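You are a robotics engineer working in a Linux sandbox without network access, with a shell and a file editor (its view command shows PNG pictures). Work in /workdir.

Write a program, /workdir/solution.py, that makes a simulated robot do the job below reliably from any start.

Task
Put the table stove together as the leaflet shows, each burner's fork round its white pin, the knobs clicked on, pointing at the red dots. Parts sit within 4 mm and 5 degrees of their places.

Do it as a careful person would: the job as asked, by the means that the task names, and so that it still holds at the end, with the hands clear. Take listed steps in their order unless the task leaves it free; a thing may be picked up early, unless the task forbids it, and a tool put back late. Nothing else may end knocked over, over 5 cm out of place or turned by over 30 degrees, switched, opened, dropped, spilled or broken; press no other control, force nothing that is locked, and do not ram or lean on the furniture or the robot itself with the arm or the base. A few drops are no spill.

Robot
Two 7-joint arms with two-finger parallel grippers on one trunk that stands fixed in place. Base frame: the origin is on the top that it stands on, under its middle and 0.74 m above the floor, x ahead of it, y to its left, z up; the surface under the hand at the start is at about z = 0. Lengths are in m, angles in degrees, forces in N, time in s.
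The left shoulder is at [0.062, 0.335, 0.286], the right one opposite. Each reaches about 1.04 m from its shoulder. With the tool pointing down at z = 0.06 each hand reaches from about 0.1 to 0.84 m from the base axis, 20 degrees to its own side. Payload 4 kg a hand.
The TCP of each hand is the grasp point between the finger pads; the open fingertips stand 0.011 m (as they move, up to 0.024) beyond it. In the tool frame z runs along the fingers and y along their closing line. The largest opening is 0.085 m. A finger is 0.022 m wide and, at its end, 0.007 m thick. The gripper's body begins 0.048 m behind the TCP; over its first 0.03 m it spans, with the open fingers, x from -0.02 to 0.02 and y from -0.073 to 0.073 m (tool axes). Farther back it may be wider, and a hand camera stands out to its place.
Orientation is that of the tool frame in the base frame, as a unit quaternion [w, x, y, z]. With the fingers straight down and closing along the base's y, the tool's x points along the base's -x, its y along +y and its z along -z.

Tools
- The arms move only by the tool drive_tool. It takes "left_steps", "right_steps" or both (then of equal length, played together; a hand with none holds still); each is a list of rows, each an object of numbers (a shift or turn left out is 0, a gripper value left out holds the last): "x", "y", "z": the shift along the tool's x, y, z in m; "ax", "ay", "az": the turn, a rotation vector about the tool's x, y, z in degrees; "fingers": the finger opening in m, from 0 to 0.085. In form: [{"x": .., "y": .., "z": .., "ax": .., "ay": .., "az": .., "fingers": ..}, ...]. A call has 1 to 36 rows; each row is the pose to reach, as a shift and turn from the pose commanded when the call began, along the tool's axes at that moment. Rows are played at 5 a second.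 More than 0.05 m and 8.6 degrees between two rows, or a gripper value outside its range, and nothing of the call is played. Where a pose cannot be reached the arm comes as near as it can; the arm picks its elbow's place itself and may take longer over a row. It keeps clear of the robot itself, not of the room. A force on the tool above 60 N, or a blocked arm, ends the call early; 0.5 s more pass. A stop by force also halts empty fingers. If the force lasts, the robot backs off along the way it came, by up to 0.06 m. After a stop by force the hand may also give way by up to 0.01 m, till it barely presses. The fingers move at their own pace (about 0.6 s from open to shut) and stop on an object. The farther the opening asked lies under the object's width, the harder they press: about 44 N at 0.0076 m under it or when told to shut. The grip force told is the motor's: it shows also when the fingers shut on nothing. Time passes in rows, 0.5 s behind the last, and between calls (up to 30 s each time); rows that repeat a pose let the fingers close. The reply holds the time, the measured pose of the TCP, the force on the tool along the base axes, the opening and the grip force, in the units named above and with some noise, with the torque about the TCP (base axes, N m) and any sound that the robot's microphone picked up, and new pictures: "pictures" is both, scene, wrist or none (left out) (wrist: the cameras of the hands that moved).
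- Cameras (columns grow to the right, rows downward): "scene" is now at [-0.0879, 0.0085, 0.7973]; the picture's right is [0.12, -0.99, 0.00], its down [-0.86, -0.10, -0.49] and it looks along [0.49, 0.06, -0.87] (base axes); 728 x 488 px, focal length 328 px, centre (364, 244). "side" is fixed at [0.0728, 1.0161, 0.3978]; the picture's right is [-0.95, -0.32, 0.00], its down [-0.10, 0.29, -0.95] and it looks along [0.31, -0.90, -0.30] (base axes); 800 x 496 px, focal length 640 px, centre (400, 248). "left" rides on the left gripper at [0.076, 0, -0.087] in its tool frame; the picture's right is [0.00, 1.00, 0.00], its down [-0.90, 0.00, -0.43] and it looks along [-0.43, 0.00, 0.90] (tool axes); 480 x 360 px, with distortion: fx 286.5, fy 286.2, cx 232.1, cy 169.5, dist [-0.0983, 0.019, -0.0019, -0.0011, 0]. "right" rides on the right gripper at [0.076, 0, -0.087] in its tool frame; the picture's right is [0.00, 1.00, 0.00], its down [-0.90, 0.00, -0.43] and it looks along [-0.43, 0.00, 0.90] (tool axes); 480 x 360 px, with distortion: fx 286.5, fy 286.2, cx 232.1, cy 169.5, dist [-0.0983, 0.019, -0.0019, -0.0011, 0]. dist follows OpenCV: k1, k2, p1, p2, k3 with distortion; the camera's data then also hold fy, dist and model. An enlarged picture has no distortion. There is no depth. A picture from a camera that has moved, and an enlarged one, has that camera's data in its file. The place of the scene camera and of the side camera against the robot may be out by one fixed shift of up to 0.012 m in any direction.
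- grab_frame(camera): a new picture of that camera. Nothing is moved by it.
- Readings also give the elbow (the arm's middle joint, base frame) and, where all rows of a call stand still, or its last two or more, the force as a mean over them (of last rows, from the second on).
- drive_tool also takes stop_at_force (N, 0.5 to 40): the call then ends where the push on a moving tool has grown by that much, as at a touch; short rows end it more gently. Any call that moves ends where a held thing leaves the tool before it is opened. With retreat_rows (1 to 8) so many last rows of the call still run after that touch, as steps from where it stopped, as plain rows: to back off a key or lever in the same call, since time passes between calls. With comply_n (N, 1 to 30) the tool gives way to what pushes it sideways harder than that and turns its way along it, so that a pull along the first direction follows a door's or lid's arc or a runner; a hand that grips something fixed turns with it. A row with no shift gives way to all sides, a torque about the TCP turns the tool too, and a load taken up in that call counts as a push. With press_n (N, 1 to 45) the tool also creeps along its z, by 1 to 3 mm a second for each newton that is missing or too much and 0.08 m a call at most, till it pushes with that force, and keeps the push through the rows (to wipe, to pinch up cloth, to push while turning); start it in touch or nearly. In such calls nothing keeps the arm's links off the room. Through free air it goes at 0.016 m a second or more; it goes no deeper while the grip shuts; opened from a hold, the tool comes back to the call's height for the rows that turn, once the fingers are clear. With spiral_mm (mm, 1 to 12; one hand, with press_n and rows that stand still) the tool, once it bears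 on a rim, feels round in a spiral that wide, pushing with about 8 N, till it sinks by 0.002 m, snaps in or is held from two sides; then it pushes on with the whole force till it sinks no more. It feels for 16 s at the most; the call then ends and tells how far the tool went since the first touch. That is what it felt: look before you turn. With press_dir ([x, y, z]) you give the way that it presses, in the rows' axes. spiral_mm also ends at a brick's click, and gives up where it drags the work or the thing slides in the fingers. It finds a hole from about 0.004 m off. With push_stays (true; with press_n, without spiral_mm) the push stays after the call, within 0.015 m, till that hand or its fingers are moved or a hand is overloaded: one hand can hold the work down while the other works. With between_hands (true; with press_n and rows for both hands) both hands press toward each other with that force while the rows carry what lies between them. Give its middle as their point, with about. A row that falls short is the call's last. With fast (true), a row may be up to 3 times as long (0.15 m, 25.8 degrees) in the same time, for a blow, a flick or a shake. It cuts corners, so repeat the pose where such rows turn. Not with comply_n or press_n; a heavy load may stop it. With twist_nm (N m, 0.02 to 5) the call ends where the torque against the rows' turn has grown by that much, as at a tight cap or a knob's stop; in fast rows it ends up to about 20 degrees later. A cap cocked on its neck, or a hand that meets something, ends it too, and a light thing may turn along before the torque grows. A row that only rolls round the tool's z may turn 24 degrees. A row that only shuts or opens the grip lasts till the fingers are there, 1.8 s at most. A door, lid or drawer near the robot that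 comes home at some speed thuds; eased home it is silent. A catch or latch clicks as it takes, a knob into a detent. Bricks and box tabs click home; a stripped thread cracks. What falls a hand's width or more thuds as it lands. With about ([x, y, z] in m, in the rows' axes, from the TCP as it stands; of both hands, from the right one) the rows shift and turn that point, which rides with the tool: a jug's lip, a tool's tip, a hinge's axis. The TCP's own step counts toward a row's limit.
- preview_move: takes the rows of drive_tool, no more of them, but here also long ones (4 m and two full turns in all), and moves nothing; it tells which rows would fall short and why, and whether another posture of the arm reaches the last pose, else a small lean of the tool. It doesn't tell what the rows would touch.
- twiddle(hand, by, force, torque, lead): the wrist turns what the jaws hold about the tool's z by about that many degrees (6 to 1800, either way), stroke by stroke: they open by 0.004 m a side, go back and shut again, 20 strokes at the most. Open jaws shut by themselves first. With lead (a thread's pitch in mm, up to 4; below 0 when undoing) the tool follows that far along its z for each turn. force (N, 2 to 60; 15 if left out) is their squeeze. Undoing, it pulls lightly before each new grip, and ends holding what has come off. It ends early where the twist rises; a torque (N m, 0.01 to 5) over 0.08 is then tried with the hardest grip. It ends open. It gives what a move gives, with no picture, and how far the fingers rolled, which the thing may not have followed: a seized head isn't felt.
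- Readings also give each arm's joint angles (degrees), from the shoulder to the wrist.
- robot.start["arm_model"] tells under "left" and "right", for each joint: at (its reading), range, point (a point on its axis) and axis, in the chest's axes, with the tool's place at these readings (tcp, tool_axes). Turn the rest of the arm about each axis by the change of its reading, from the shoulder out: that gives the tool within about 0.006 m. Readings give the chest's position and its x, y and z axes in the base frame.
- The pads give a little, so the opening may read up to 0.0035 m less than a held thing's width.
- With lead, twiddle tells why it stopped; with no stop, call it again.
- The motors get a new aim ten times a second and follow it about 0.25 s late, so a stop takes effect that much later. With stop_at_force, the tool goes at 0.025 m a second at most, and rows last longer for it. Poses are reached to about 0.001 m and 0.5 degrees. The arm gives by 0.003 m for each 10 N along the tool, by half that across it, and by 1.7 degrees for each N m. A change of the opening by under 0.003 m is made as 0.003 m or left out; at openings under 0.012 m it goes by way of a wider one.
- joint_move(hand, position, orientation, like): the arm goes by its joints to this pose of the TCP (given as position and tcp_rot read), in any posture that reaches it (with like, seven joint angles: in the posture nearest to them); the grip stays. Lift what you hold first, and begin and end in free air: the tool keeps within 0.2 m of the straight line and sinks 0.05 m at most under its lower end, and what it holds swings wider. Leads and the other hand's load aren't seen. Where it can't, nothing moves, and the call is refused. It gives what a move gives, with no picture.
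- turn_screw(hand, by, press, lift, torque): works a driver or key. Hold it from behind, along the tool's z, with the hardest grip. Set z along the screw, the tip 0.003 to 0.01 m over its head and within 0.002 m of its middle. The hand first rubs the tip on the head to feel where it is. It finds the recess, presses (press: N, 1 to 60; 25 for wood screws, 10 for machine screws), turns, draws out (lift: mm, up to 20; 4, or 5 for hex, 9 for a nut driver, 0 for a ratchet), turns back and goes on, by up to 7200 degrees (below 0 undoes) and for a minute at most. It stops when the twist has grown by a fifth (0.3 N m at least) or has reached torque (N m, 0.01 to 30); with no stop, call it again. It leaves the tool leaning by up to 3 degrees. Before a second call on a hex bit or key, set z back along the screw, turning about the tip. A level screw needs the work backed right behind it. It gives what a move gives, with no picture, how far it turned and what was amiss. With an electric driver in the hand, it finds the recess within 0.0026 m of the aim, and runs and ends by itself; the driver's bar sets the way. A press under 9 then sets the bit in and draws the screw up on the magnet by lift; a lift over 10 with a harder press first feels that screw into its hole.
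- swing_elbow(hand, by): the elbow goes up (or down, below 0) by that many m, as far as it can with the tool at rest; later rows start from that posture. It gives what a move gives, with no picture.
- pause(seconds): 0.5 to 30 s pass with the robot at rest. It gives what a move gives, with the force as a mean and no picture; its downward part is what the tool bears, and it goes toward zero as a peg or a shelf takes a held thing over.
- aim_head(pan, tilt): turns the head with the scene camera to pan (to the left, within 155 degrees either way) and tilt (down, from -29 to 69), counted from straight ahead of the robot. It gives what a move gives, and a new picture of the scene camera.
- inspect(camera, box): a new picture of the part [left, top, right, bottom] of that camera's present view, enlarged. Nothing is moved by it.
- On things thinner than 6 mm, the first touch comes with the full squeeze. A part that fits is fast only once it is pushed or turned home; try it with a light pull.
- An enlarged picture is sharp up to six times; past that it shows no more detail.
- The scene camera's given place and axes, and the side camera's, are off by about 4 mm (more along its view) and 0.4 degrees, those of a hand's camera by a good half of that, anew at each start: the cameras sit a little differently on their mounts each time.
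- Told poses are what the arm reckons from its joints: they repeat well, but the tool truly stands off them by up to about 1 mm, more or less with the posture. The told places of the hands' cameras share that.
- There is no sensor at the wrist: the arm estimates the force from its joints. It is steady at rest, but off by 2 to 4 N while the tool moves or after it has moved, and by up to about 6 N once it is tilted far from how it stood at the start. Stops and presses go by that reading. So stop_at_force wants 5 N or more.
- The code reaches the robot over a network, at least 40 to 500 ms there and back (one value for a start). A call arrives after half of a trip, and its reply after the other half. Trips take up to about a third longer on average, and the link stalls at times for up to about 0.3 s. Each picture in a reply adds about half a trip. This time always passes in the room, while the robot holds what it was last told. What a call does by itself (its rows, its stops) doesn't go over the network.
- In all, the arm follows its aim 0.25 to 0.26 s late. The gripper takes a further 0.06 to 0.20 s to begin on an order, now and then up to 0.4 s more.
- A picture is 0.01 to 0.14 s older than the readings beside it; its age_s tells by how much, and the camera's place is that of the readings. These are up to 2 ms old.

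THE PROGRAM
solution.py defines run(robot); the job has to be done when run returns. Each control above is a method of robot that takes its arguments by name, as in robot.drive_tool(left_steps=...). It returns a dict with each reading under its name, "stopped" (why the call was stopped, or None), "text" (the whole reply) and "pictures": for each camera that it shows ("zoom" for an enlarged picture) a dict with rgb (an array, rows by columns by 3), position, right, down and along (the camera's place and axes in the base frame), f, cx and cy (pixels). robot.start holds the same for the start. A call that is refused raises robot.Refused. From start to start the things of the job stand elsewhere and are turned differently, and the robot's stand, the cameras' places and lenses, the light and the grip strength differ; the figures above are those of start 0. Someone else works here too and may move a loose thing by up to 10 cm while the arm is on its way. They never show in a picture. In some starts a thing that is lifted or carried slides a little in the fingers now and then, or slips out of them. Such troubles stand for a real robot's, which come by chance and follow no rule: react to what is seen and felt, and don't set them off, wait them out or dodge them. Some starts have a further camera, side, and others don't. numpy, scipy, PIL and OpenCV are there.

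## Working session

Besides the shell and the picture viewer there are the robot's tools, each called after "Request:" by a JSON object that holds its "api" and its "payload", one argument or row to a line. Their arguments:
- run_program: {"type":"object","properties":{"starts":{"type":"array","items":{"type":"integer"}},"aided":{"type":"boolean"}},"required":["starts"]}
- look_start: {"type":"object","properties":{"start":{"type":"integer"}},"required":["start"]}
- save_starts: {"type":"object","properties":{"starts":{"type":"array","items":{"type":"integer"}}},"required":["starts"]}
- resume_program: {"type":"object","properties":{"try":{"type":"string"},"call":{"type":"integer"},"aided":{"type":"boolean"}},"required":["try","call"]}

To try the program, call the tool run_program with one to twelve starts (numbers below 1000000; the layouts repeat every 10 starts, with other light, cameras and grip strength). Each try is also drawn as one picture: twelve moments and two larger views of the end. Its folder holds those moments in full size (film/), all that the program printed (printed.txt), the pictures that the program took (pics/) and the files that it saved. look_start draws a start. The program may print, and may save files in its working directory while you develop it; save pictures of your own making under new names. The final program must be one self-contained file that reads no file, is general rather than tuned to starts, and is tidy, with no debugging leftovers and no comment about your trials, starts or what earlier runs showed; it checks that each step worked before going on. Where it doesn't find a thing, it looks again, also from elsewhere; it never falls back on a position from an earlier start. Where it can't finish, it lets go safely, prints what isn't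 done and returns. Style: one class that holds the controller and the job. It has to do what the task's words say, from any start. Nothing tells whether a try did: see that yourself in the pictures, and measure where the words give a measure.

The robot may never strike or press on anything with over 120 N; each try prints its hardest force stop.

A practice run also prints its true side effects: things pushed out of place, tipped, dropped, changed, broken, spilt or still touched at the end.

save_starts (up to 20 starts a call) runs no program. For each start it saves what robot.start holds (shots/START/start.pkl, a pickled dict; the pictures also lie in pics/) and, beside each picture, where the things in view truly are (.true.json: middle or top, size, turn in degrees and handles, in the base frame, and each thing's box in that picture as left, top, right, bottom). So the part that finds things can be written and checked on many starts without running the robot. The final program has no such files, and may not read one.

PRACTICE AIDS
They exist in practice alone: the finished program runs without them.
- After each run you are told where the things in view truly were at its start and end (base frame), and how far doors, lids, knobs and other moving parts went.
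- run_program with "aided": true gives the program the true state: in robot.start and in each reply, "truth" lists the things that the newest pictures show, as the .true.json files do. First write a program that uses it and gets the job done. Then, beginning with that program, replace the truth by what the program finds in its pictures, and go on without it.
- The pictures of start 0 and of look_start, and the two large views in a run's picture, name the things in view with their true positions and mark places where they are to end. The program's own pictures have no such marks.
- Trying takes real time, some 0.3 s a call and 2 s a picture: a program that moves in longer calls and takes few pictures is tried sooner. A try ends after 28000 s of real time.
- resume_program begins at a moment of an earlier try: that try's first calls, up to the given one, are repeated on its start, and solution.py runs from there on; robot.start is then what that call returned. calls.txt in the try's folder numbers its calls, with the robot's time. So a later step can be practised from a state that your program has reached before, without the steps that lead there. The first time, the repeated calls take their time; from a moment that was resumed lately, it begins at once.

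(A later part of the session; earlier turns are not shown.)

View /workdir/tmp/episodes029.png

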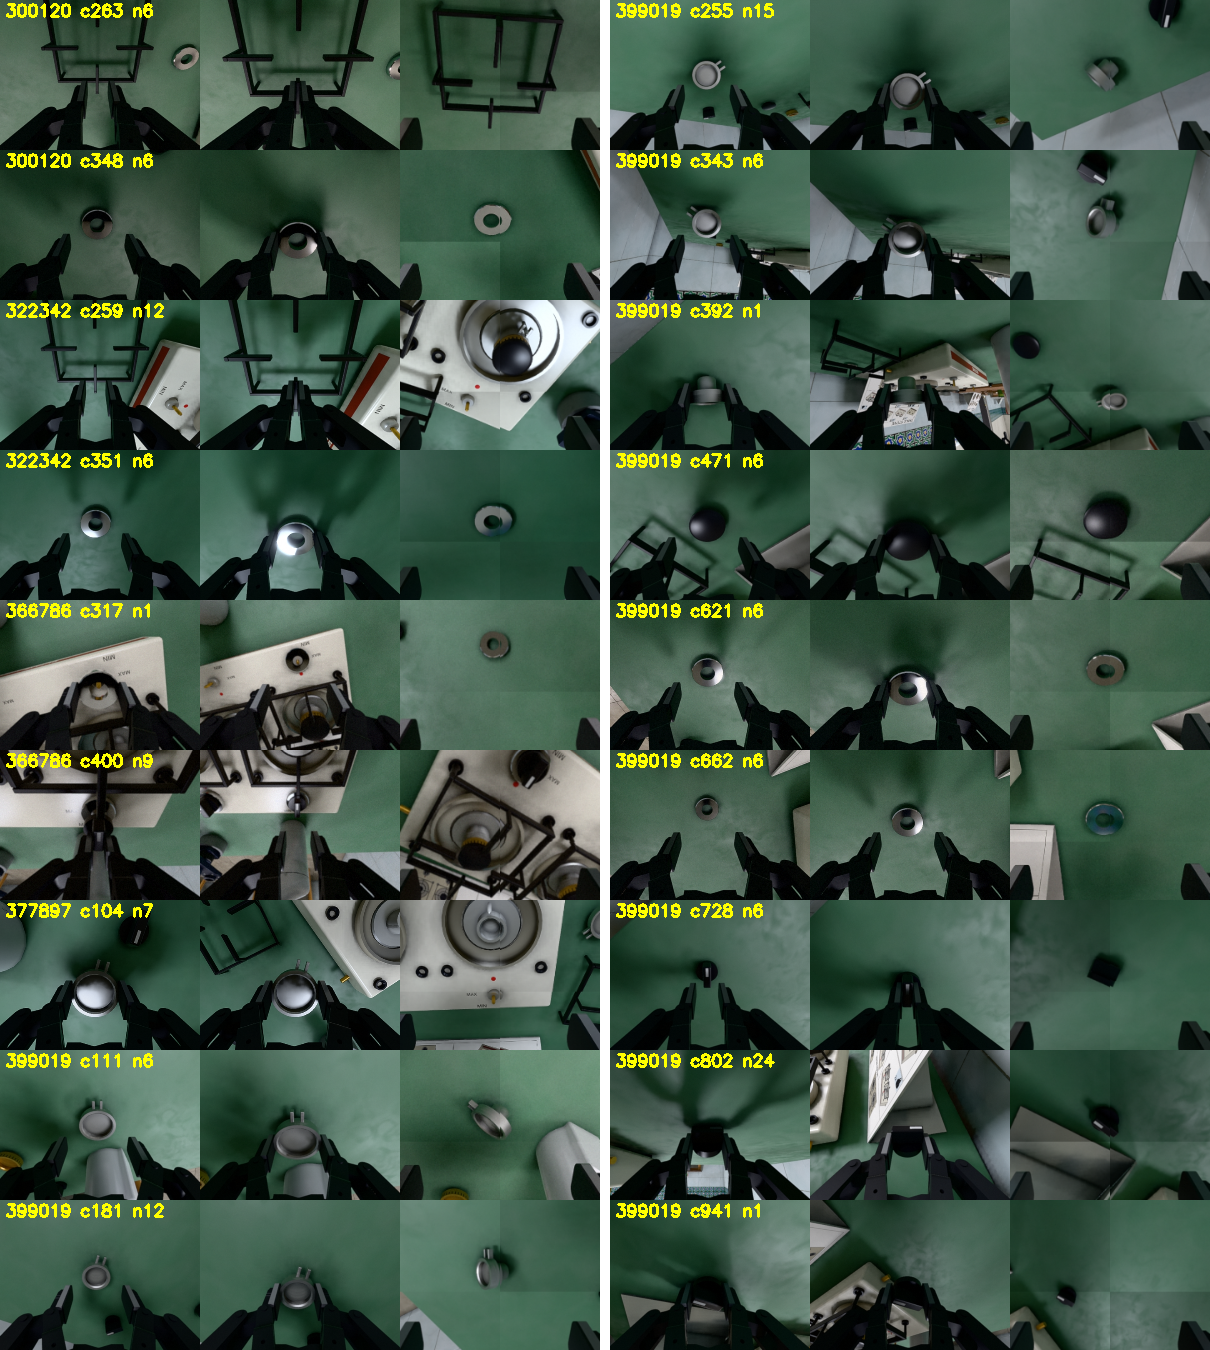

